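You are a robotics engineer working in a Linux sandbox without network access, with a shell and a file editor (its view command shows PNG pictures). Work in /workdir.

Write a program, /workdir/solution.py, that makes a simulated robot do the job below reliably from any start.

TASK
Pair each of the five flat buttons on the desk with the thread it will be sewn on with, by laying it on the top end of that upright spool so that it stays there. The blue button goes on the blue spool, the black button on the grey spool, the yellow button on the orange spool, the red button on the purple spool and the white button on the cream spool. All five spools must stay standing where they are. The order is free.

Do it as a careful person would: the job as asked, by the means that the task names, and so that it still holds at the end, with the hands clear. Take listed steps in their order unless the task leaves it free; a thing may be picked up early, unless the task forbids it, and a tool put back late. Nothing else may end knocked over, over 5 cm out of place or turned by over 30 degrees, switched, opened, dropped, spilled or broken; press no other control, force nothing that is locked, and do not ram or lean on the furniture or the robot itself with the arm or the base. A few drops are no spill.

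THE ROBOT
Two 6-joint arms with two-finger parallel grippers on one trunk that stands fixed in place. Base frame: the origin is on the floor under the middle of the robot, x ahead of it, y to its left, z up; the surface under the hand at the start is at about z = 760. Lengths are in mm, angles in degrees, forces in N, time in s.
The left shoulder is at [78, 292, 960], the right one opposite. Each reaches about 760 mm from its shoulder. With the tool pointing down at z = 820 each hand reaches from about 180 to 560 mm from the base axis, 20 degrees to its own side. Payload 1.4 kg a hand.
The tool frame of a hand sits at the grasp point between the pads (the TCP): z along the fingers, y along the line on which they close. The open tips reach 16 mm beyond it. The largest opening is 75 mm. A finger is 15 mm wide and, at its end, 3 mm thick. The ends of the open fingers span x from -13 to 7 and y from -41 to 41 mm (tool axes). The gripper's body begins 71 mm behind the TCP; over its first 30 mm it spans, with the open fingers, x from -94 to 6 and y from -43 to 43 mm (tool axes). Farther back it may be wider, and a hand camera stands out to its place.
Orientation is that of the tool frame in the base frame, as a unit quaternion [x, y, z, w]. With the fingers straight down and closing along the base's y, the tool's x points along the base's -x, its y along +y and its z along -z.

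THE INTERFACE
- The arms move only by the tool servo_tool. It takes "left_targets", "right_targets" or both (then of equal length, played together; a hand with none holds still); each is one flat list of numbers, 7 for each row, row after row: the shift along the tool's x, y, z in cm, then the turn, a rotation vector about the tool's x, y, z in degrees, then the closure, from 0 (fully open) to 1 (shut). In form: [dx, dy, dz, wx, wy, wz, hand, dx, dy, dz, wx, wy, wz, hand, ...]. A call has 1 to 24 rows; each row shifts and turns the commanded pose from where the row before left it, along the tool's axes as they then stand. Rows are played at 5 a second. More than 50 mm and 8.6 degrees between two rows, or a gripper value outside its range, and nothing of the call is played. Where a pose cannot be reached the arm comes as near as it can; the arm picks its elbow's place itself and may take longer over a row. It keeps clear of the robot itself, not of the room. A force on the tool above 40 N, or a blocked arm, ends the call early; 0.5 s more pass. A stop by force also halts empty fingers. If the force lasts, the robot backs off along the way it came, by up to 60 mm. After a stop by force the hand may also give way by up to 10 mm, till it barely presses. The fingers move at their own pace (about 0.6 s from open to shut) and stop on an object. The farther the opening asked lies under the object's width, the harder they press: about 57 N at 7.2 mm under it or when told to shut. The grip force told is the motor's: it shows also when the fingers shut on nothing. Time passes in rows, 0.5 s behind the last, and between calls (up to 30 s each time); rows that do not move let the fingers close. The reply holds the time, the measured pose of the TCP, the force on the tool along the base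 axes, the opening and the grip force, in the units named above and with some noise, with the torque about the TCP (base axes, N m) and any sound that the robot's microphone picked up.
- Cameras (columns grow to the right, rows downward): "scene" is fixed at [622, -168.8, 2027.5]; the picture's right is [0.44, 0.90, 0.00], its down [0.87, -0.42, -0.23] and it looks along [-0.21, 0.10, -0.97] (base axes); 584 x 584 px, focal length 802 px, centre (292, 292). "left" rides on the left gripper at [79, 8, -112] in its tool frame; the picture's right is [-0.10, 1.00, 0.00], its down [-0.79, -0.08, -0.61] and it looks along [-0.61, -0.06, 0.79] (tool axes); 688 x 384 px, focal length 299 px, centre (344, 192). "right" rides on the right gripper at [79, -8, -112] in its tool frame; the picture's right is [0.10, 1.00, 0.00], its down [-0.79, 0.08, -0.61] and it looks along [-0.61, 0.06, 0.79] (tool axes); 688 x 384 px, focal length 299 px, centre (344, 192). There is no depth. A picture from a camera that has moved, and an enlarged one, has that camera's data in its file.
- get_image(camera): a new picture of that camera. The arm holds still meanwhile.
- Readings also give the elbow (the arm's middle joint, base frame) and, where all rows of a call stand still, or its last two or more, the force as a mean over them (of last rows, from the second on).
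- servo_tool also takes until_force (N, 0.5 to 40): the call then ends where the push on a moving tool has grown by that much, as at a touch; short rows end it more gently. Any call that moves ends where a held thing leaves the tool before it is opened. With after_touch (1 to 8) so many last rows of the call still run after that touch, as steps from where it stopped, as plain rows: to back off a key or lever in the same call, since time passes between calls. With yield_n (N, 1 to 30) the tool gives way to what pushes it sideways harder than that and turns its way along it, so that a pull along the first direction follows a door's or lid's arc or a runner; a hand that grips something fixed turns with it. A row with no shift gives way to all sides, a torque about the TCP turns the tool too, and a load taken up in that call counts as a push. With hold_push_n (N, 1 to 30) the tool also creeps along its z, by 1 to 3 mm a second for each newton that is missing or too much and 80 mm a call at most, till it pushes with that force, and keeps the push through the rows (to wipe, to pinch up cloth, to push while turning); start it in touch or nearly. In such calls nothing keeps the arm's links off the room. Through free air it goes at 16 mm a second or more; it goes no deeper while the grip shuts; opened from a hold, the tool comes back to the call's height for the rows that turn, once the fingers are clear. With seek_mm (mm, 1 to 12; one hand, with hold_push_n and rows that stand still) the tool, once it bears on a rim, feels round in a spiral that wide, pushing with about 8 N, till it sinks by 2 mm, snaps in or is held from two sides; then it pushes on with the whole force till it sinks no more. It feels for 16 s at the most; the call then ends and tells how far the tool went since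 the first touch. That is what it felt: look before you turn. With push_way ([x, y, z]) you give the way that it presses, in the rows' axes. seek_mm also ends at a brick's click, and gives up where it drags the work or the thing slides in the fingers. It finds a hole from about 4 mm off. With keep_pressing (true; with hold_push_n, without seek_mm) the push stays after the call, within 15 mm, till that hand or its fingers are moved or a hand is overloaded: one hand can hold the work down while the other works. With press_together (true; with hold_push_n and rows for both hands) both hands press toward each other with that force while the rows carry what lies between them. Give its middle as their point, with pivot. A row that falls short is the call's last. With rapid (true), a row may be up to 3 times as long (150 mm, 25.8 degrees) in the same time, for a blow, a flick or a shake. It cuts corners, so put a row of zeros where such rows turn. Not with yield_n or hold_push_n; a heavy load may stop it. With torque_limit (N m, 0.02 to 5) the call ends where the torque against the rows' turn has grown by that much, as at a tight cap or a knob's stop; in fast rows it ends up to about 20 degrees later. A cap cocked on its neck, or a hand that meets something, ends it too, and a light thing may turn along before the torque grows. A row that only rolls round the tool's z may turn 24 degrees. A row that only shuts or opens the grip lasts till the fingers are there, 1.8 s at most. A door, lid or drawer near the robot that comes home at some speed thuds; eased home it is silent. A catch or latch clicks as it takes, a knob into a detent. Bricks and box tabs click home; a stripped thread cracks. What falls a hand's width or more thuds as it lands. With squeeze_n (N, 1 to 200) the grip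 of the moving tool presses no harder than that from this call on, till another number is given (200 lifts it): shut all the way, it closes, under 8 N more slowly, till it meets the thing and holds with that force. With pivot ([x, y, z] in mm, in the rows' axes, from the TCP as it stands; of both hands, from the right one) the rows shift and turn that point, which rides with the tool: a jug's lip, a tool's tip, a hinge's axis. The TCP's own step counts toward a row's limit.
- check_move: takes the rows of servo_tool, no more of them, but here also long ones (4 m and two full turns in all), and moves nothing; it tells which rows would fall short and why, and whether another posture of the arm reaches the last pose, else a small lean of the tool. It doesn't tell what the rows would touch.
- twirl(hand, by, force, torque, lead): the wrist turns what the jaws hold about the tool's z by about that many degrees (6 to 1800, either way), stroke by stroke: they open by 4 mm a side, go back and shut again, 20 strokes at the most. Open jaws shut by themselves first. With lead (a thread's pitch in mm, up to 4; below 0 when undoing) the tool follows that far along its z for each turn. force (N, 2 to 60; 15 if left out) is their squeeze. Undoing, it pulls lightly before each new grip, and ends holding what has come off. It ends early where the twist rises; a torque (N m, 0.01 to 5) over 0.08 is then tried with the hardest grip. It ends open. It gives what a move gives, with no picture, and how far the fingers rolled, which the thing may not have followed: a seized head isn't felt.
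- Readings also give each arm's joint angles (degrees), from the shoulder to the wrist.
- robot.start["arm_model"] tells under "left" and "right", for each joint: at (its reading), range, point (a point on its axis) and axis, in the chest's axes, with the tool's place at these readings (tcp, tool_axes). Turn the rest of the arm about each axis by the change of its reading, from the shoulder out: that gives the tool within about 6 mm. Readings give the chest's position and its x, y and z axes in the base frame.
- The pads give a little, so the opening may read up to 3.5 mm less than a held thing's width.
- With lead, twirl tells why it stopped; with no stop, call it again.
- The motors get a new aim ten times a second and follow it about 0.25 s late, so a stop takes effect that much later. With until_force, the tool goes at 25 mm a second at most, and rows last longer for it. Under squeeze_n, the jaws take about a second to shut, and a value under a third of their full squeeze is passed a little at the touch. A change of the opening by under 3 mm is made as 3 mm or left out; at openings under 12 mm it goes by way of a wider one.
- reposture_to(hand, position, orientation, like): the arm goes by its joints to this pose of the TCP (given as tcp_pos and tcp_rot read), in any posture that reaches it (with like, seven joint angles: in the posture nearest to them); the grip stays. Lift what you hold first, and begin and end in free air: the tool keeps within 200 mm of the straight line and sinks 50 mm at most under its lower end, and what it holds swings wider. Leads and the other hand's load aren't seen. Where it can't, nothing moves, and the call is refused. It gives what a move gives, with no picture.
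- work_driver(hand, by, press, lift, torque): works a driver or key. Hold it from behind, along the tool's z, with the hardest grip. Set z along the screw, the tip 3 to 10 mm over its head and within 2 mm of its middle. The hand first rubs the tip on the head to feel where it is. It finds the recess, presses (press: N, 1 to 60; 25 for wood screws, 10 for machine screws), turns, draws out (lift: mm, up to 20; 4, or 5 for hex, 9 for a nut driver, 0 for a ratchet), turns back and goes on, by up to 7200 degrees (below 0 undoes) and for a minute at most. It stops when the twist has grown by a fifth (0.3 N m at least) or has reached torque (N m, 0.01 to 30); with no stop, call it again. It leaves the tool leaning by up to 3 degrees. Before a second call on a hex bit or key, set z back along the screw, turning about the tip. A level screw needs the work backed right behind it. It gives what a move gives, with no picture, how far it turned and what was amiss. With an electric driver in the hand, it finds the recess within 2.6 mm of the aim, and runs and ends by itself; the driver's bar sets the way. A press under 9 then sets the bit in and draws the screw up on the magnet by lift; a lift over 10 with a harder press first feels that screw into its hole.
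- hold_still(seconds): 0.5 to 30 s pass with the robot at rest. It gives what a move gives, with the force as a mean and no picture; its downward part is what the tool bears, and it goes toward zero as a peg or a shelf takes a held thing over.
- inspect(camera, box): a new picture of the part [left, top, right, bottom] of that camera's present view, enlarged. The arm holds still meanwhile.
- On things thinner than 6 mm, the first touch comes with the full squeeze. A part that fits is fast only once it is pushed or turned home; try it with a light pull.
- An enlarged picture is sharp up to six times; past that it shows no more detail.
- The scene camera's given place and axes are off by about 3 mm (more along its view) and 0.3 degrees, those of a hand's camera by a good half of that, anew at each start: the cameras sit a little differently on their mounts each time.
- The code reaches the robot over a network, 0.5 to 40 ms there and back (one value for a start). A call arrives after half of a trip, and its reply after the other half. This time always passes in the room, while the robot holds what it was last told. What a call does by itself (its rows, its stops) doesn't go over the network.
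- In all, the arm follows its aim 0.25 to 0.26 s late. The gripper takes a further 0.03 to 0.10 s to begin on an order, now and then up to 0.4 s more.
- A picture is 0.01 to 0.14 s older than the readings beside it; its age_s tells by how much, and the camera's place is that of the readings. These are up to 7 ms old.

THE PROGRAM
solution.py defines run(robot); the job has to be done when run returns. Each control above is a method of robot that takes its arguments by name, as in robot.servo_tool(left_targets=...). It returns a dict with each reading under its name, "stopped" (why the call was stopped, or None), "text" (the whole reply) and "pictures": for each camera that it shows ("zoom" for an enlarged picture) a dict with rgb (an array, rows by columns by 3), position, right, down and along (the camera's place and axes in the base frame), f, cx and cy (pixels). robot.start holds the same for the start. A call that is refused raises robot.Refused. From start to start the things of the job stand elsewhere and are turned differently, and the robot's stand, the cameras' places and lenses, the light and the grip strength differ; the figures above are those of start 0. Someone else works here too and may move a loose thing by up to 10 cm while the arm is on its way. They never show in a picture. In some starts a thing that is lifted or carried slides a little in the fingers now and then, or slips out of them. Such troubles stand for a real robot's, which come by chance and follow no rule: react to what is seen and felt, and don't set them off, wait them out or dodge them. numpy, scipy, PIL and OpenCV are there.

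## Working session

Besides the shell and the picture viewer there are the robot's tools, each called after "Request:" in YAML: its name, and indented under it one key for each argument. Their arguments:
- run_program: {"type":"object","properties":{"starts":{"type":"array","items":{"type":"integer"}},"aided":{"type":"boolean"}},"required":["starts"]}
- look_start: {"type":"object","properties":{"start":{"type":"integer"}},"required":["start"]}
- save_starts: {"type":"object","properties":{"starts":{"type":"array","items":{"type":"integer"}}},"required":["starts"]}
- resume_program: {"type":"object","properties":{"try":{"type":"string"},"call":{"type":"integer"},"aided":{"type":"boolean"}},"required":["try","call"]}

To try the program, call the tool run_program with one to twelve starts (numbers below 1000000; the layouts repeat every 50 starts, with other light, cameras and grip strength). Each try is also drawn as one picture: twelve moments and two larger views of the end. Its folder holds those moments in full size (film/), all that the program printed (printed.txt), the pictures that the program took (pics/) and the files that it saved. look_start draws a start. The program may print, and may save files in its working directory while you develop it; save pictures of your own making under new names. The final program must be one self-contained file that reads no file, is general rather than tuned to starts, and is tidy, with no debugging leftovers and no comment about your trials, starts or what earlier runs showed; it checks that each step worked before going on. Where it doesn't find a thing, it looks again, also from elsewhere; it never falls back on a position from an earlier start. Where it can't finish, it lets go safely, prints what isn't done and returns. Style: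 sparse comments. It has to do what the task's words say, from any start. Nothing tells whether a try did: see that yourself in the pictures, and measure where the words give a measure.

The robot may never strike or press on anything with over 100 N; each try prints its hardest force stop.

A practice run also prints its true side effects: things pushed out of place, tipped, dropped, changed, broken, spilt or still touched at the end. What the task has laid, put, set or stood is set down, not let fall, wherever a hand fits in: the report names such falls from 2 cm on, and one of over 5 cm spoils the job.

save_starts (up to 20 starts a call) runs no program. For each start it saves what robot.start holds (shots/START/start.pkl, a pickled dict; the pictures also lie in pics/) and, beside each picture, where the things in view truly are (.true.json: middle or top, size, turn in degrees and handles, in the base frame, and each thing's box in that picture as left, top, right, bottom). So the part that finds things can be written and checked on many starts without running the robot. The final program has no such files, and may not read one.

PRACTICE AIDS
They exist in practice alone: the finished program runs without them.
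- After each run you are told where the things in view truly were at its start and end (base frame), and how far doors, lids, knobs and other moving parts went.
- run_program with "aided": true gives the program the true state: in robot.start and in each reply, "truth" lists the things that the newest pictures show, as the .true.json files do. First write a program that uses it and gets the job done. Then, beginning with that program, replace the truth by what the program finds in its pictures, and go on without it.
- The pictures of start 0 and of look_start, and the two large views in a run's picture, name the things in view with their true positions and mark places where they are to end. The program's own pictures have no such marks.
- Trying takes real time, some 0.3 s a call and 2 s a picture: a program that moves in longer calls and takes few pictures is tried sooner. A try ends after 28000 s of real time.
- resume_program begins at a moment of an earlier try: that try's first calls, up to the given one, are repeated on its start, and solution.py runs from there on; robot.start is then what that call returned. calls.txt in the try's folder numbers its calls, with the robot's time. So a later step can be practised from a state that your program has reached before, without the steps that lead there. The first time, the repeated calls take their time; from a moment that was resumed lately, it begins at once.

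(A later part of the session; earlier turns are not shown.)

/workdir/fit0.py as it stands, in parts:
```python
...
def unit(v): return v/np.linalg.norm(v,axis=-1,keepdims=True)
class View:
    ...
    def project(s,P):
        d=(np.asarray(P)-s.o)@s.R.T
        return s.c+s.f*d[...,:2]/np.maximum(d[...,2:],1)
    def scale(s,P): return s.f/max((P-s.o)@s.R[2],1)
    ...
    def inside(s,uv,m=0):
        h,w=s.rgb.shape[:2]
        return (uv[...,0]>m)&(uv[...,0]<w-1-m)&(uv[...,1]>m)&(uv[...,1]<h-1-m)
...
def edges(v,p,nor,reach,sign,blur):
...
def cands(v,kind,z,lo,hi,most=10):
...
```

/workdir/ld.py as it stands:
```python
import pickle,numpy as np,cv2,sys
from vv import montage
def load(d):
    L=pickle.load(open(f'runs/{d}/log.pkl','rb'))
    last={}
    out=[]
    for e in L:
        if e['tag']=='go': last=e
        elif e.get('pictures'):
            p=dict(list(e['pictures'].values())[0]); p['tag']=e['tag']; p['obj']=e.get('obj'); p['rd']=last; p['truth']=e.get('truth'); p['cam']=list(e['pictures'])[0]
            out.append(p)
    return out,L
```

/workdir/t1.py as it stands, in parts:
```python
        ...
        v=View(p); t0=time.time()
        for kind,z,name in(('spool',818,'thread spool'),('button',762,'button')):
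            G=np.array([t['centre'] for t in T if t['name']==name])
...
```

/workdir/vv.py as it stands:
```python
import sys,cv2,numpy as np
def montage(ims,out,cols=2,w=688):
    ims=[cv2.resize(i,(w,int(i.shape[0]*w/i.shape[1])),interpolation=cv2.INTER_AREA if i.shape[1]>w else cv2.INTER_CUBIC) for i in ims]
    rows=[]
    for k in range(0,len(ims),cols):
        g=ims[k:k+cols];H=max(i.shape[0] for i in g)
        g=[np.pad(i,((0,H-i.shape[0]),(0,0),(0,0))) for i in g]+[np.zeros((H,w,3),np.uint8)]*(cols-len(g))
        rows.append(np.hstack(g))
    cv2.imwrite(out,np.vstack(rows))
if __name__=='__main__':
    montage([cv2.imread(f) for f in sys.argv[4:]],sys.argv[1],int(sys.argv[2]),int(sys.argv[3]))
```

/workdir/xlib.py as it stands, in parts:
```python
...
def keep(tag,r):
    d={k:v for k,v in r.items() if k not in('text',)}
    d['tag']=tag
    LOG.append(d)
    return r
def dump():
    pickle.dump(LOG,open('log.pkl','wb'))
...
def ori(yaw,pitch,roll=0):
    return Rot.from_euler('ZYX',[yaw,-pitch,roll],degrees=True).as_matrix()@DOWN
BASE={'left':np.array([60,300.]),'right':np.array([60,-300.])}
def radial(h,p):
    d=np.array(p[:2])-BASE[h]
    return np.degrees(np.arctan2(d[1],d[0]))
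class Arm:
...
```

View /workdir/v/a.png

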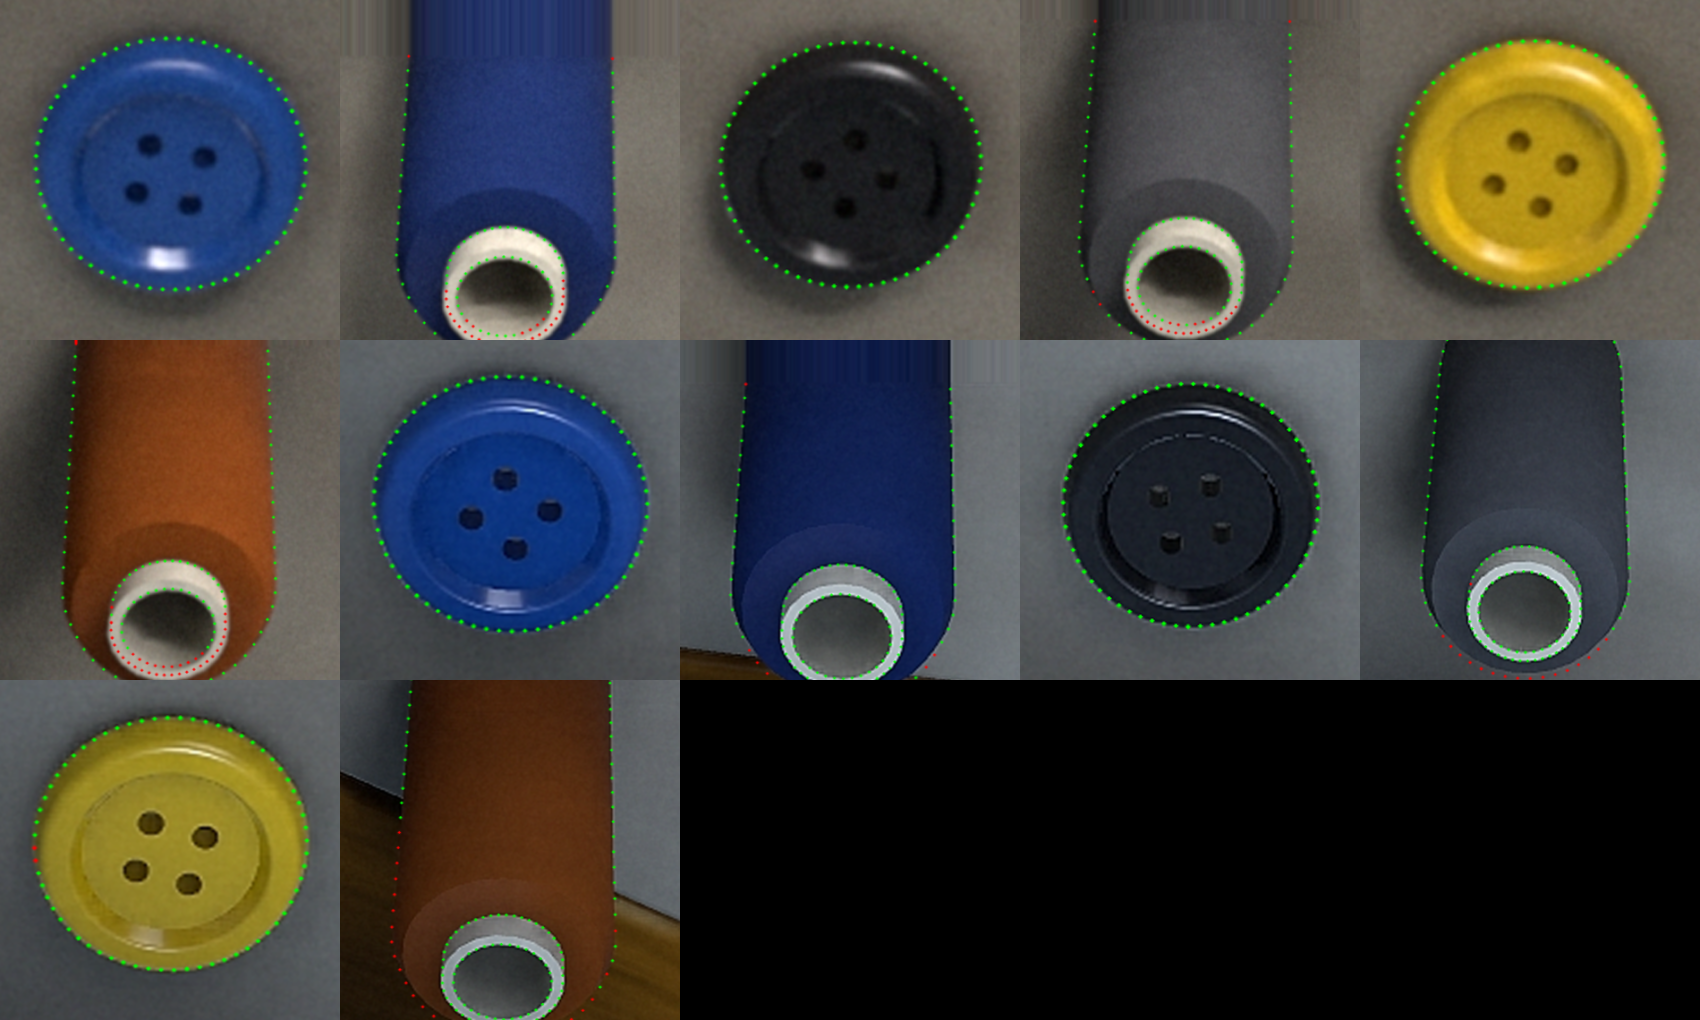

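```bash
cd /workdir; cat > cal.py <<'E'
from ld import *; from fit0 import *
from scipy.optimize import least_squares
import copy
def shapes(s):
    return {'button':[([(s[0],-1.9),(s[1],-1.0),(10.75+s[2],0),(s[3],1.0),(s[4],1.9)],0,64)],
 'spool':[([(s[5],0),(s[5],-s[6])],1,48),([(s[7],0)],-1,32),([(s[8],-s[6]),(s[9],-s[10]),(s[9],-58+s[11]),(s[12],-58+s[6])],0,80)]}
S0=np.array([9.6,10.5,0,10.5,9.4, 6.7,3,5.4, 11.2,12.4,6,6,11.2]); 
T96=np.linspace(0,2*np.pi,96,endpoint=False); RING=np.c_[np.cos(T96),np.sin(T96),0*T96]
def pts(prof,X): return np.concatenate([X+r*RING+h*UP for r,h in prof])
def outl(v,prof,X,count):
    P=pts(prof,X); uv=v.project(P)
    k=cv2.convexHull((uv-uv.mean(0)).astype(np.float32),returnPoints=False)[:,0]; k=np.append(k,k[0])
    s=np.r_[0,np.cumsum(np.linalg.norm(np.diff(uv[k],axis=0),axis=1))]
    q=(np.arange(count)+.5)*s[-1]/count; i=np.searchsorted(s,q)-1; fr=((q-s[i])/(s[i+1]-s[i]))[:,None]
    ev=lambda P:P[k[i]]*(1-fr)+P[k[i+1]]*fr
    p=v.project(ev(P)); tan=unit(uv[k[i+1]]-uv[k[i]]); nor=tan[:,::-1]*[1,-1]; nor*=np.sign(((p-p.mean(0))*nor).sum())
    return ev,p,nor
def moved(v,x):
    w=copy.copy(v); w.o=v.o+x[:3]; w.R=v.R@Rot.from_rotvec(np.radians(x[3:6])).as_matrix().T; return w
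def init(p,objs):
    v=View(p); obs=[]
    for kind,z in(('spool',818),('button',762)):
        G=np.array([X for k,X in objs if k==kind])
        for X,sc,Q in cands(v,kind,z,(230,-450),(660,420),7):
            e=np.linalg.norm(Q-G,axis=1)
            if e.min()<32 and sc>(.4 if kind=='spool' else .65): obs.append((G[e.argmin()],v.project(Q)))
    if len(obs)<2: return None,0
    G=np.array([o[0] for o in obs]);U=np.array([o[1] for o in obs])
    r=least_squares(lambda x:np.r_[(moved(v,x).project(G)-U).ravel()/.7,x[:3]/10,x[3:]/4],np.zeros(6),loss='soft_l1')
    return r.x,len(obs)
def normal(g,s,mm):
    H=0;B=0;n=0;rs=[]
    for v0 in g['views']:
        v=moved(v0,g['x'])
        for kind,X in g['objs']:
            if not v.inside(v.project(X),-30) or (X-v.o)@v.R[2]<60: continue
            k=v.scale(X); reach=max(mm*k,2.); blur=float(np.clip(round(reach/4*2)/2,.5,4))
            for j,(prof,sign,count) in enumerate(shapes(s)[kind]):
                if k<3 and j==1: continue
                ev,p,nor=outl(v,prof,X,count); off,m=edges(v,p,nor,reach,sign,blur); Q=ev(pts(prof,X))
                J=[((moved(v0,g['x']+.01*e).project(Q)-p)*nor).sum(1)*100 for e in np.eye(6)]
                J+=[((v.project(ev(pts(shapes(s+.01*e)[kind][j][0],X)))-p)*nor).sum(1)*100*(k>3) for e in np.eye(len(s))]
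                J=np.array(J).T; sd=max(reach/5,.4)
                w=m**2/(m**2+36)/(1+(off/sd)**2)**1.5/sd**2/4*(1 if k>3 else .5)
                H=H+J.T@(J*w[:,None]);B=B+J.T@(w*off)
                if k>3: rs.append(np.mean((abs(off)<.15*k)[m>4]) if (m>4).any() else 0)
    return H,B,rs
if __name__=='__main__':
    G=[]
    for st in (0,1,3,4,12,16):
        P,L=load(f'006_start{st}')
        for i,p in enumerate(P):
            if p['tag'] not in('b','s','survey'): continue
            objs=[('button',np.array(t['centre'])) if t['name']=='button' else('spool',np.array(t['centre'])+[0,0,29]) for t in p['truth'] if t['name']=='button' or(t['name']=='thread spool' and t['centre'][2]>785)]
            x,n=init(p,objs)
            if x is None: continue
            G.append(dict(st=st,i=i,x=x,n=n,objs=objs,views=[View(q) for q in P[i:i+1+(p['tag']!='survey')]],tag=p['tag'],cam=p['cam'],rd={k:v for k,v in p['rd'].items()},obj=p['obj']))
            for v in G[-1]['views']: v.rgb=v.rgb.astype(np.uint8)
        del P,L
    s=S0.copy()
    for it,mm in enumerate([2,1.5,1,1,.7,.7,.7,.7,.7,.7]):
        A=np.eye(len(s))/.5**2; b=(S0-s)/.5**2; keep=[];R=[]
        for g in G:
            for v in g['views']: v.u8=v.rgb; v.rgb=v.rgb.astype(np.float32)
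            H,B,rs=normal(g,s,mm); R+=rs
            for v in g['views']: v.rgb=v.u8; v.smooth={}
            pr=np.diag([1/15**2]*3+[1/5**2]*3); Hx=np.linalg.inv(H[:6,:6]+pr); Bx=B[:6]-pr@g['x']
            A+=H[6:,6:]-H[6:,:6]@Hx@H[:6,6:]; b+=B[6:]-H[6:,:6]@Hx@Bx; keep.append((Hx,Bx,H[:6,6:])); g['cov']=Hx; g['rs']=rs
        ds=np.linalg.solve(A,b)*(it>0)*1.3; s+=ds
        for g,(Hx,Bx,C) in zip(G,keep): g['x']=g['x']+Hx@(Bx-C@ds)
        print(it,s.round(2),np.mean(R).round(3),flush=True)
    for g in G: g['o'],g['R']=g['views'][0].o,g['views'][0].R; del g['views']
    pickle.dump(G,open('cal.pkl','wb'))
E
time python3 cal.py
```

```text
0 [ 9.6 10.5  0.  10.5  9.4  6.7  3.   5.4 11.2 12.4  6.   6.  11.2] 0.358
1 [ 9.41 10.5  -0.07 10.36  9.3   6.8   2.92  5.38 10.83 12.47  6.    5.87
 11.13] 0.595
2 [ 9.3  10.55 -0.05 10.35  9.37  6.81  3.    5.44 10.79 12.47  6.07  5.83
 11.11] 0.777
3 [ 9.34 10.57 -0.04 10.33  9.45  6.81  3.03  5.44 10.78 12.47  6.1   5.77
 11.1 ] 0.847
4 [ 9.34 10.59 -0.04 10.31  9.49  6.81  3.05  5.46 10.78 12.47  6.11  5.77
 11.09] 0.883
5 [ 9.36 10.6  -0.04 10.3   9.5   6.81  3.06  5.46 10.78 12.47  6.11  5.76
 11.09] 0.89
6 [ 9.36 10.62 -0.05 10.29  9.49  6.81  3.06  5.46 10.78 12.47  6.11  5.76
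 11.09] 0.899
7 [ 9.37 10.63 -0.05 10.28  9.48  6.81  3.06  5.46 10.78 12.47  6.12  5.76
 11.07] 0.903
8 [ 9.38 10.63 -0.06 10.27  9.48  6.81  3.06  5.46 10.78 12.47  6.12  5.76
 11.07] 0.902
9 [ 9.39 10.64 -0.06 10.27  9.47  6.81  3.07  5.46 10.78 12.47  6.12  5.76
 11.07] 0.904
real	2m33.724s
user	2m30.484s
sys	0m4.693s
```

```bash
cd /workdir; cat > an.py <<'E'
import pickle,numpy as np
from scipy.spatial.transform import Rotation as Rot
from scipy.optimize import least_squares
np.set_printoptions(suppress=True,precision=1,linewidth=200)
G=pickle.load(open('cal.pkl','rb'))
AM=pickle.load(open('shots/0/start.pkl','rb'))['arm_model']
def fk(h,q):
    m=AM[h]; R=np.eye(3);t=np.zeros(3);ax=[];pt=[]
    for j in (0,1,3,4,5,6):
        a=R@np.array(m['axis'][j]);a/=np.linalg.norm(a);p=R@np.array(m['point'][j])+t
        ax.append(a);pt.append(p+[0,0,960])
        Q=Rot.from_rotvec(a*np.radians(q[j]-m['at'][j])).as_matrix()
        R=Q@R;t=Q@(t-p)+p
    return R@np.array(m['tcp'])+t+[0,0,960],R@np.array(m['tool_axes']).T,np.array(ax),np.array(pt)
if __name__=='__main__':
  for st in (0,1,3,4,12,16):
    for h in('right','left'):
        D=[]
        for g in G:
            if g['st']!=st or g['cam']!=h: continue
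            q=g['rd'][h+'_joint angles']; p=np.array(g['rd'][h+'_tcp_pos'])
            E=Rot.from_rotvec(np.radians(g['x'][3:])); dp=g['o']+g['x'][:3]+E.apply(p-g['o'])-p
            P,R,ax,pt=fk(h,q)
            J=np.r_[np.cross(ax,p-pt).T*np.pi/180,ax.T]
            dq=np.linalg.solve(J,np.r_[dp,g['x'][3:]])
            D.append(dq)
            if st in(0,1) and h=='right': print(st,h,g['tag'][0],g['n'],np.array(q)[[0,1,3,4,5,6]],'fk',P-p,'dp',dp,'rot',g['x'][3:],'dq',dq,'sd',np.sqrt(np.diag(g['cov']))[3:].max().round(2))
        D=np.array(D);m=np.median(D,0);print(st,h,'median',m,'mad',np.median(abs(D-m),0)*1.48)
E
python3 an.py
```

```text
0 right s 7 [15.7 11.7 98.6 69.7 89.6 15.6] fk [-0.   0.2 -0.2] dp [ 4.4 -2.7  1.6] rot [ 0.2  1.3 -0.6] dq [-1.   1.8 -2.3  1.7 -0.5 -0.5] sd 0.17
0 right b 3 [ -4.6  14.2 120.7  15.6  90.1   0. ] fk [0.6 0.1 0.4] dp [ 0.8 -0.8  0.6] rot [ 1.   1.4 -0.3] dq [-0.5  1.  -2.1  2.5 -0.9  0.2] sd 0.16
0 right b 2 [ -4.8  19.9 124.1   6.8  90.1  -0.1] fk [-0.  -0.  -0.3] dp [0.5 0.6 0.6] rot [ 1.1  0.6 -0. ] dq [-0.4  0.3 -0.9  1.3 -1.1  0.2] sd 0.19
0 right s 2 [ 3.8 30.1 87.3 32.7 90.1  0.2] fk [ 0.2 -0.2  0.5] dp [ 1.8 -3.3 -0.3] rot [ 0.7  1.5 -0.2] dq [-0.7  1.5 -2.8  2.7 -0.9 -0. ] sd 0.34
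0 right s 2 [ 3.8 32.  91.1 27.2 90.1  0.2] fk [0.3 0.  0.4] dp [ 1.4 -3.1 -0.1] rot [ 0.7  1.7 -0.3] dq [-0.7  1.5 -2.8  3.  -0.9  0. ] sd 0.17
0 right b 5 [ 15.7  20.8 110.2  23.3  89.8   0. ] fk [ 0.4 -0.2 -0.1] dp [ 1.6 -4.8  0.2] rot [ 0.1  1.3 -0.3] dq [-1.   0.9 -1.6  2.  -0.7 -0.4] sd 0.13
0 right b 5 [ 15.8  25.7 114.   14.8  89.8   0. ] fk [0.3 0.5 0.3] dp [ 1.5 -4.3  0.3] rot [ 0.1  1.1 -0.3] dq [-0.9  0.6 -1.4  1.8 -0.6 -0.3] sd 0.1
0 right s 4 [13.  36.3 76.  41.4 90.  -0.1] fk [ 0.2 -0.3  0.1] dp [ 1.7 -2.6 -0.4] rot [0.3 1.3 0. ] dq [-0.6  1.4 -2.5  2.3 -0.7 -0.3] sd 0.21
0 right s 4 [13.  37.8 80.8 35.6 90.  -0.1] fk [-0.2 -0.2  0.2] dp [ 1.9 -2.5 -0.2] rot [0.2 1.6 0. ] dq [-0.5  1.6 -3.1  3.  -0.7 -0.3] sd 0.17
0 right b 6 [ 26.9  16.7 116.1  20.6  90.    0.1] fk [-0.2 -0.3 -0.5] dp [ 2.2 -6.1 -0.8] rot [-0.5  1.1 -0.2] dq [-1.1  0.8 -1.2  1.7 -0.5 -0.7] sd 0.09
0 right b 4 [ 27.   22.  119.8  11.5  90.1   0.2] fk [0.5 0.4 0.6] dp [ 2.5 -6.5 -0.5] rot [-0.5  1.1 -0.2] dq [-1.1  0.6 -1.2  1.8 -0.5 -0.8] sd 0.07
0 right s 4 [30.3 43.1 64.9 45.  89.9  0. ] fk [0.2 0.3 0.3] dp [ 3.9 -6.8 -1.8] rot [-0.8  1.6 -0.3] dq [-0.9  2.  -3.5  3.3 -0.4 -0.6] sd 0.15
0 right s 4 [30.3 43.9 70.  39.4 89.9  0. ] fk [ 0.4  0.1 -0.1] dp [ 3.6 -7.2 -1.5] rot [-0.8  1.6 -0.3] dq [-1.   1.7 -3.2  3.3 -0.4 -0.6] sd 0.12
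0 right median [-0.9  1.4 -2.3  2.3 -0.7 -0.3] mad [0.3 0.5 1.1 0.9 0.3 0.4]
0 left median [ 1.1 -3.4  4.1 -3.2  2.6  2.4] mad [0.2 0.8 1.8 1.1 0.3 0.2]
1 right s 8 [15.7 11.7 98.4 69.9 89.9 15.6] fk [ 0.2 -0.1  0.3] dp [ 0.3 -1.3 -4.2] rot [ 0.   0.4 -3.4] dq [-0.8  0.3  0.6 -0.5 -0.1  2.7] sd 0.1
1 right b 4 [ 5.9 30.8 95.9 25.4 90.1  0.4] fk [ 0.   0.4 -0.1] dp [ 0.9  0.9 -4. ] rot [ 1.5  0.9 -2.6] dq [-0.3  1.1 -1.   0.6 -0.3  2.8] sd 0.18
1 right b 5 [ 5.9 35.2 99.3 17.8 90.1  0.5] fk [-0.4  0.5  0. ] dp [ 1.   0.9 -3.8] rot [ 1.5  0.9 -2.6] dq [-0.3  1.1 -1.1  0.8 -0.3  2.8] sd 0.18
1 right s 3 [ 5.8 36.7 76.2 38.8 90.1  0.4] fk [ 0.1 -0.3  0.2] dp [ 0.9  0.6 -4.3] rot [ 1.6  0.9 -2.6] dq [-0.3  1.1 -1.   0.7 -0.4  2.8] sd 0.18
1 right s 3 [ 5.8 38.4 80.6 33.2 90.1  0.4] fk [ 0.  -0.1 -0.4] dp [ 0.9  0.8 -4.2] rot [ 1.5  1.  -2.6] dq [-0.3  1.2 -1.2  0.9 -0.3  2.8] sd 0.11
1 right b 8 [ 20.1  11.7 120.9  28.5  89.9   0. ] fk [0.7 0.1 0.5] dp [ 0.1 -1.2 -3.9] rot [ 0.8  1.  -3. ] dq [-0.7  0.9 -0.2 -0.1 -0.3  2.5] sd 0.06
1 right b 5 [ 20.2  17.2 125.1  19.1  89.9   0.1] fk [-0.1 -0.2 -0.5] dp [ 0.2 -1.8 -3.7] rot [ 0.7  1.  -3. ] dq [-0.8  0.9 -0.3  0.1 -0.3  2.5] sd 0.06
1 right s 4 [16.2 45.7 59.4 55.5 89.9 -0.1] fk [0.2 0.1 0.3] dp [-0.1  0.6 -4.6] rot [ 0.8  1.1 -2.8] dq [-0.2  1.1 -1.   0.7 -0.1  2.8] sd 0.1
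1 right s 4 [16.2 46.8 64.  50.1 89.9 -0.1] fk [0.6 0.  0.1] dp [-0.3  0.3 -4.6] rot [ 0.7  1.1 -2.8] dq [-0.2  1.1 -1.   0.7 -0.1  2.8] sd 0.1
1 right b 6 [26.5 28.7 99.3 23.6 89.7  0. ] fk [-0.3  0.4  0.1] dp [ 0.5 -2.  -4.7] rot [ 0.9  1.5 -2.7] dq [-0.6  1.  -0.6  0.6 -0.3  2.6] sd 0.1
1 right b 3 [ 26.4  33.  102.8  16.1  89.8   0.1] fk [ 0.2 -0.1 -0.1] dp [ 0.2 -1.5 -4.6] rot [ 0.9  1.3 -2.7] dq [-0.5  0.9 -0.6  0.5 -0.2  2.6] sd 0.09
1 right s 3 [24.8 63.7 31.1 58.8 89.7 -0.2] fk [ 0.3 -0.1  0.5] dp [-0.6  0.4 -6.7] rot [ 0.7  1.6 -2.6] dq [-0.2  2.4 -3.5  2.2 -0.1  2.7] sd 0.12
1 right s 4 [24.8 62.3 39.6 51.4 89.7 -0.2] fk [ 0.3 -0.1  0.4] dp [-0.8  0.1 -6.4] rot [ 0.7  1.5 -2.6] dq [-0.2  1.7 -2.1  1.4 -0.1  2.7] sd 0.14
1 right median [-0.3  1.1 -1.   0.7 -0.3  2.7] mad [0.1 0.2 0.5 0.2 0.1 0.1]
1 left median [ 0.4 -0.5 -0.1  0.8  1.6 -1.4] mad [0.1 0.3 0.5 0.1 0.  0.2]
3 right median [-0.6  1.3 -1.5  2.2 -0.2  0.9] mad [0.2 0.6 0.9 0.8 0.3 0.2]
3 left median [ 0.  -2.6  3.6 -3.3 -0.3 -0.1] mad [0.3 0.9 2.5 2.  0.1 0.2]
4 right median [ 0.5  0.1 -0.5  0.7  1.7 -0.6] mad [0.2 0.1 0.2 0.  0.2 0.1]
4 left median [ 0.1 -1.3  1.6 -1.4  0.2  2.5] mad [0.1 0.1 0.2 0.1 0.2 0. ]
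12 right median [-0.7 -0.1  0.   1.  -0.7  3.1] mad [0.2 0.2 0.3 0.1 0.1 0.1]
12 left median [-0.2  0.9 -0.8  0.3  0.5 -2. ] mad [0.2 0.2 0.3 0.4 0.2 0.1]
16 right median [ 0.   2.1 -2.7  2.8  0.8 -0.3] mad [0.4 0.4 0.6 0.8 0.2 0.4]
16 left median [-0.6  2.8 -3.8  4.2 -0.3  1.8] mad [0.8 0.2 0.7 0.7 0.2 0.4]
```

```bash
cd /workdir; cat > kin.py <<'E'
J6=[0,1,3,4,5,6]
class Kin:
    def __init__(s,start,h):
        m=start['arm_model'][h]; C=np.array(start['chest axes']).T; o=np.array(start['chest position'])
        s.at=np.array(m['at'])[J6]; a=np.array(m['axis'])[J6]@C.T; s.ax=a/np.linalg.norm(a,axis=1)[:,None]
        s.pt=np.array(m['point'])[J6]@C.T+o; s.p=C@m['tcp']+o; s.R=Rot.from_matrix(C@np.array(m['tool_axes']).T).as_matrix()
    def fk(s,q):
        R=np.eye(3);t=np.zeros(3);ax=[];pt=[]
        for j in range(6):
            a=R@s.ax[j];p=R@s.pt[j]+t;ax.append(a);pt.append(p)
            Q=Rot.from_rotvec(a*np.radians(q[j]-s.at[j])).as_matrix();R=Q@R;t=Q@(t-p)+p
        p=R@s.p+t; ax=np.array(ax)
        return p,R@s.R,np.r_[np.cross(ax,p-np.array(pt)).T*np.pi/180,ax.T]
    def ik(s,p,R,q):
        q=np.array(q,float)
        for _ in range(30):
            P,Q,J=s.fk(q); e=np.r_[p-P,np.degrees(Rot.from_matrix(R@Q.T).as_rotvec())]
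            if abs(e).max()<1e-3: break
            d=np.linalg.solve(J,e); q+=d/max(1,abs(d).max()/15)
        return q
E
cat > e4.py <<'E'
def run(robot):
    out=[]
    for h in('right','left'):
        a=Arm(robot,h); K=Kin(robot.start,h); sg=np.sign(BASE[h][1])
        other='left' if h=='right' else 'right'
        q=K.at
        def go(qc,tag,hold=0):
            p,R,_=K.fk(qc); r=a.go(p,R,quiet=True,hold=hold)
            out.append((h,tag,qc.copy(),np.array(r[h+'_joint angles'])[J6],np.array(r[h+'_tcp_pos']),p,r[h+'_force']))
        for P,th in(([380,sg*280,880],15),([560,sg*180,880],25)):
            q=K.ik(np.array(P),ori(radial(h,P),th),q); go(q,'big'); go(q,'hold',2)
            qc=q.copy()
            for d in [1]*10+[-1]*20+[1]*20:
                qc=qc+d*.15*np.array([1,1,1,1,1,1]); go(qc,'step')
            rng=np.random.default_rng(1)
            for i in range(15):
                go(q+rng.uniform(-1.8,1.8,6),'rand'); 
                if i<4: go(out[-1][2],'hold',2)
        a.go([235,490*sg,1000],ori(45*sg,0),quiet=True)
    pickle.dump(out,open('fr.pkl','wb'))
E
cat xlib.py kin.py e4.py > solution.py; rm -rf runs/006_*/pics
```

```text
(no output)
```

Request:
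run_program:
  starts: [1,19]
  aided: true

```text
start 1: the program ran to its end; ended at 223 s after 286 calls; force stops 0; side effects: none; picture: runs/007_start1/film.png
truly, at the start (base frame, mm): button middle [517.0, -255.0, 762.0], turned 149.0 degrees; thread spool middle [557.0, -251.0, 789.0], turned -154.0 degrees; button middle [368.0, -188.0, 762.0], turned -144.0 degrees; thread spool middle [540.0, -162.0, 789.0], turned 139.0 degrees; button middle [463.0, -99.0, 762.0], turned -77.0 degrees; thread spool middle [584.0, -59.0, 789.0], turned -128.0 degrees; button middle [355.0, 83.0, 762.0], turned 163.0 degrees; thread spool middle [535.0, 97.0, 789.0], turned 34.0 degrees; button middle [429.0, 266.0, 762.0], turned 146.0 degrees; thread spool middle [553.0, 192.0, 789.0], turned 88.0 degrees
truly, at the end (base frame, mm): button middle [517.0, -255.0, 762.0], turned 149.0 degrees; thread spool middle [557.0, -251.0, 789.0], turned -154.0 degrees; button middle [368.0, -188.0, 762.0], turned -144.0 degrees; thread spool middle [540.0, -162.0, 789.0], turned 139.0 degrees; button middle [463.0, -99.0, 762.0], turned -77.0 degrees; thread spool middle [584.0, -59.0, 789.0], turned -128.0 degrees; button middle [355.0, 83.0, 762.0], turned 163.0 degrees; thread spool middle [535.0, 97.0, 789.0], turned 34.0 degrees; button middle [429.0, 266.0, 762.0], turned 146.0 degrees; thread spool middle [553.0, 192.0, 789.0], turned 88.0 degrees

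start 19: the program ran to its end; ended at 229 s after 286 calls; force stops 0; side effects: none; picture: runs/007_start19/film.png
truly, at the start (base frame, mm): button middle [421.0, -342.0, 762.0], turned 46.0 degrees; thread spool middle [531.0, -284.0, 789.0], turned -135.0 degrees; button middle [441.0, -219.0, 762.0], turned -73.0 degrees; thread spool middle [504.0, -209.0, 789.0], turned 25.0 degrees; button middle [462.0, -153.0, 762.0], turned 143.0 degrees; thread spool middle [567.0, -72.0, 789.0], turned -134.0 degrees; button middle [396.0, 93.0, 762.0], turned 0.0 degrees; thread spool middle [483.0, 12.0, 789.0], turned 59.0 degrees; button middle [447.0, 204.0, 762.0], turned 117.0 degrees; thread spool middle [579.0, 120.0, 789.0], turned 41.0 degrees
truly, at the end (base frame, mm): button middle [421.0, -342.0, 762.0], turned 46.0 degrees; thread spool middle [531.0, -284.0, 789.0], turned -135.0 degrees; button middle [441.0, -219.0, 762.0], turned -73.0 degrees; thread spool middle [504.0, -209.0, 789.0], turned 25.0 degrees; button middle [462.0, -153.0, 762.0], turned 143.0 degrees; thread spool middle [567.0, -72.0, 789.0], turned -134.0 degrees; button middle [396.0, 93.0, 762.0], turned 0.0 degrees; thread spool middle [483.0, 12.0, 789.0], turned 59.0 degrees; button middle [447.0, 204.0, 762.0], turned 117.0 degrees; thread spool middle [579.0, 120.0, 789.0], turned 41.0 degrees
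```

```bash
cd /workdir; cat > an2.py <<'E'
import pickle,numpy as np,cv2
np.set_printoptions(suppress=True,precision=2,linewidth=200)
rows=[]
for st in(1,19):
    D=pickle.load(open(f'runs/007_start{st}/fr.pkl','rb'))
    for b in range(4):
        d=D[b*71:(b+1)*71]
        qc=np.array([x[2] for x in d]);q=np.array([x[3] for x in d]);tag=np.array([x[1] for x in d])
        row=[]
        for j in range(6):
            im=np.full((200,260,3),255,np.uint8); f=lambda i,v:(int(5+i*3.6),int(100-(v-qc[0,j])*45))
            for i in range(len(d)-1):
                cv2.line(im,f(i,qc[i,j]),f(i+1,qc[i+1,j]),(200,200,200)); cv2.line(im,f(i,q[i,j]),f(i+1,q[i+1,j]),(0,0,200))
            cv2.putText(im,f'{st} {d[0][0][0]} J{j+1}',(5,15),0,.45,(0,0,0)); row.append(im)
        if b in(0,1,3): rows.append(np.hstack(row))
        lag=qc-q; dq=np.diff(q,axis=0,prepend=q[:1])
        for t in('step','rand'):
            m=(tag==t)[:,None]
            up=np.where(m&(dq>.05),lag,np.nan);dn=np.where(m&(dq<-.05),lag,np.nan)
            print(st,b,t,'up',np.nanmean(up,0),'dn',np.nanmean(dn,0),'sd',np.nanstd(up,0))
cv2.imwrite('v/a.png',np.vstack(rows))
E
python3 an2.py
```

```text
1 0 step up [0.08 0.38 0.05 0.16 0.02 0.17] dn [-0.29 -0.46 -0.36 -0.07 -0.02 -0.29] sd [0.15 0.27 0.15 0.16 0.22 0.2 ]
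1 0 rand up [0.06 0.48 0.06 0.26 0.29 0.03] dn [-0.25 -0.63 -0.55 -0.13 -0.3  -0.27] sd [0.17 0.37 0.2  0.13 0.17 0.07]
1 1 step up [ 0.12  0.56 -0.28  0.11  0.01  0.18] dn [-0.25 -0.69 -0.07  0.15 -0.15 -0.17] sd [0.1  0.32 0.22 0.31 0.2  0.19]
1 1 rand up [ 0.11  0.66 -0.37  0.22  0.28  0.22] dn [-0.21 -0.95 -0.26 -0.05 -0.18 -0.17] sd [0.13 0.37 0.57 0.24 0.12 0.15]
1 2 step up [0.1  0.37 0.06 0.2  0.04 0.22] dn [-0.13 -0.65 -0.27 -0.05 -0.12 -0.09] sd [0.14 0.19 0.14 0.22 0.17 0.16]
1 2 rand up [0.13 0.38 0.19 0.35 0.32 0.15] dn [-0.09 -0.69 -0.38  0.12 -0.33 -0.17] sd [0.21 0.18 0.17 0.16 0.13 0.22]
1 3 step up [0.19 0.33 0.11 0.   0.1  0.18] dn [-0.18 -0.78  0.06 -0.   -0.14 -0.07] sd [0.14 0.47 0.22 0.26 0.26 0.17]
1 3 rand up [-0.02  0.61 -0.34  0.56  0.1   0.13] dn [-0.36 -1.03 -0.73  0.21 -0.25 -0.23] sd [0.27 0.36 0.35 0.21 0.07 0.2 ]
19 0 step up [0.15 0.38 0.06 0.06 0.2  0.22] dn [-0.14 -0.6  -0.35 -0.15 -0.18 -0.03] sd [0.11 0.19 0.2  0.16 0.13 0.15]
19 0 rand up [0.1  0.43 0.18 0.38 0.2  0.18] dn [-0.1  -0.74 -0.4  -0.18 -0.16 -0.21] sd [0.09 0.25 0.21 0.14 0.11 0.17]
19 1 step up [ 0.14  0.39 -0.09  0.1   0.08  0.22] dn [-0.2  -0.81 -0.1   0.08 -0.1   0.07] sd [0.09 0.45 0.21 0.25 0.07 0.14]
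19 1 rand up [0.09 0.5  0.02 0.34 0.14 0.3 ] dn [-0.26 -1.12 -0.22 -0.03 -0.25 -0.14] sd [0.13 0.3  0.47 0.22 0.06 0.21]
19 2 step up [0.18 0.28 0.12 0.15 0.23 0.24] dn [-0.18 -0.62 -0.26 -0.09 -0.07 -0.11] sd [0.11 0.2  0.11 0.19 0.15 0.15]
19 2 rand up [0.09 0.43 0.14 0.29 0.24 0.  ] dn [-0.28 -0.8  -0.41 -0.17 -0.14 -0.33] sd [0.08 0.29 0.22 0.13 0.14 0.16]
19 3 step up [ 0.2   0.46 -0.13  0.09  0.17  0.14] dn [-0.23 -0.69 -0.08  0.2  -0.15 -0.23] sd [0.09 0.49 0.18 0.29 0.14 0.15]
19 3 rand up [0.2  0.47 0.29 0.17 0.29 0.21] dn [-0.2  -1.03 -0.03 -0.15 -0.09 -0.22] sd [0.16 0.17 0.19 0.21 0.13 0.18]
```

View /workdir/v/a.png

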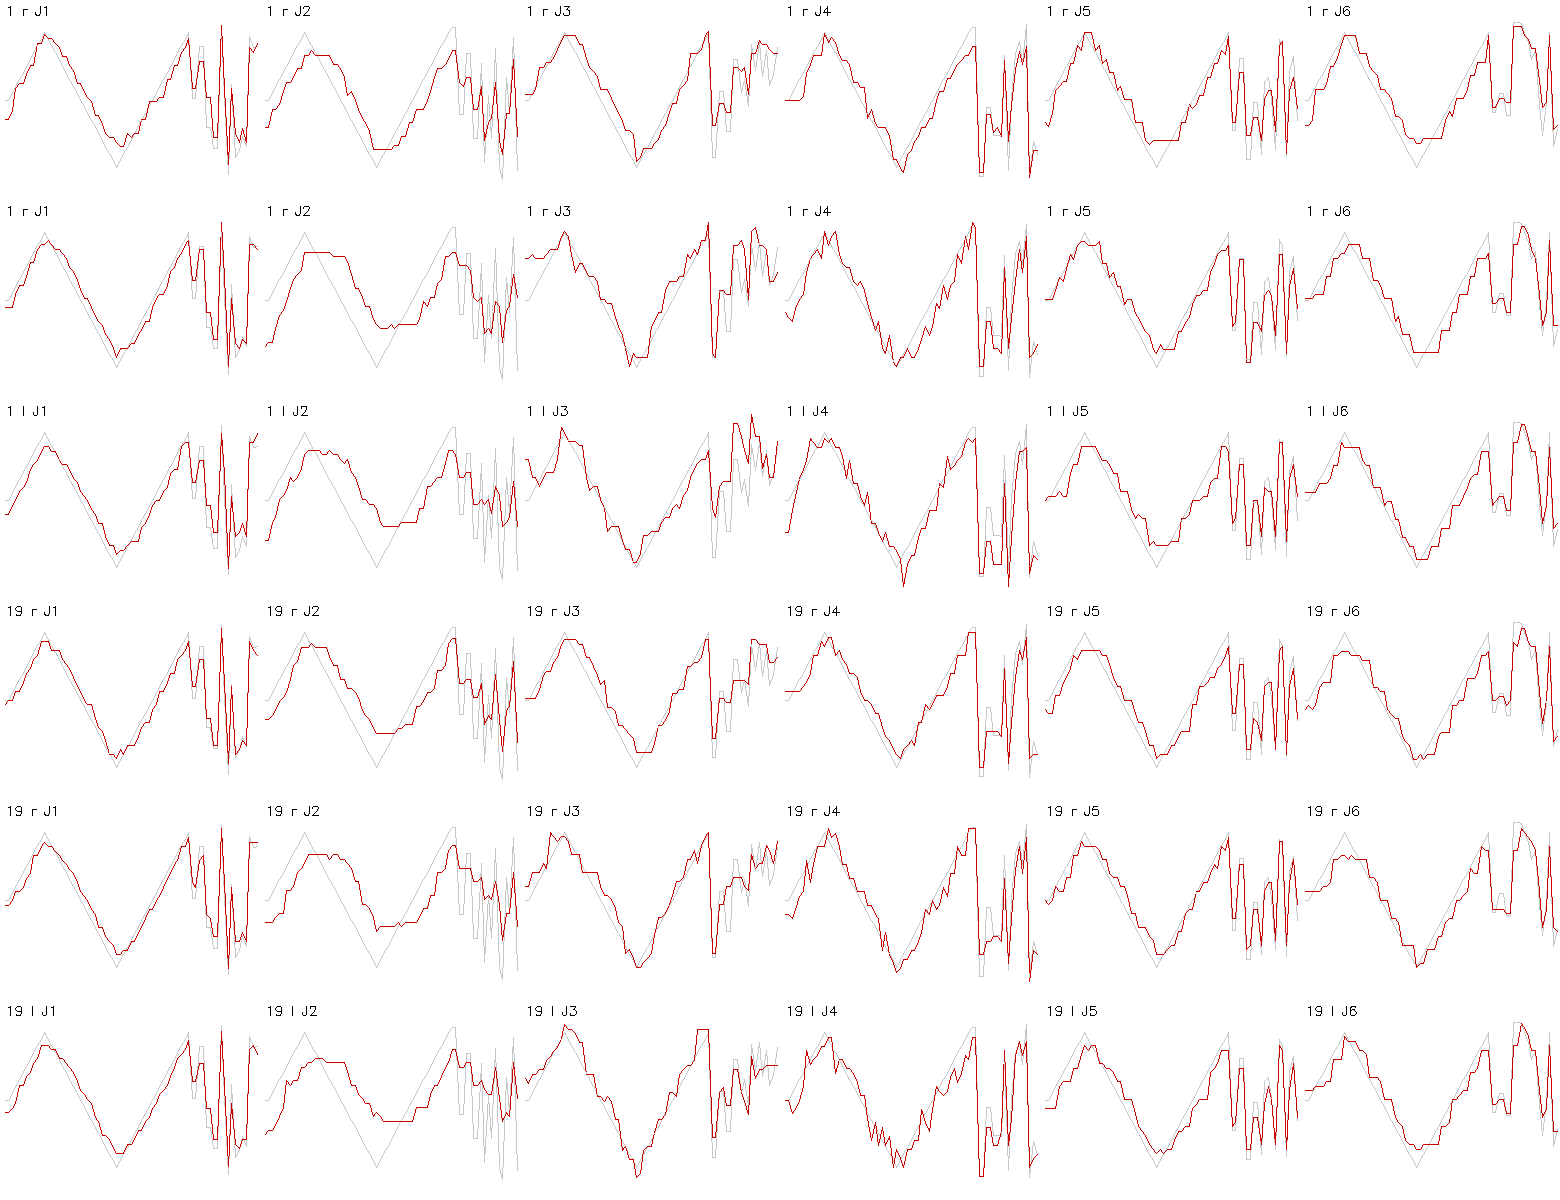

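```bash
cd /workdir; cat > t3.py <<'E'
from ld import *; from fit0 import *
ims=[]
for s in range(0,10):
    d=pickle.load(open(f'shots/{s}/start.pkl','rb'))
    for h in('left','right'):
        v=View(d['pictures'][h]); p=np.array(d[h+'_tcp_pos']); R=Rot.from_quat(d[h+'_tcp_rot']).as_matrix(); w=d[h+'_opening']/2
        im=cv2.resize(np.clip(v.rgb[:,:,::-1]*2,0,255).astype(np.uint8),None,fx=4,fy=4,interpolation=cv2.INTER_CUBIC)
        two=[]
        for sg in(-1,1):
            pl=np.array([[6,0,-10],[6,0,16],[6,3,16],[6,7,-10],[6,3,16],[-4,3,16],[-4,0,16],[6,0,16],[-4,0,16],[-25,0,-4]])+[0,w,0]; pl[:,1]*=sg
            uv=(v.project(p+pl@R.T)+.5)*4-.5
            cv2.polylines(im,[np.int32(uv*8)],False,(0,255,0),1,cv2.LINE_AA,3)
            two.append(cv2.getRectSubPix(im,(150,170),tuple(uv[1]+[sg*20,45])))
        ims.append(np.hstack(two))
montage(ims,'v/a.png',5,300)
E
python3 t3.py
```

```text
(no output)
```

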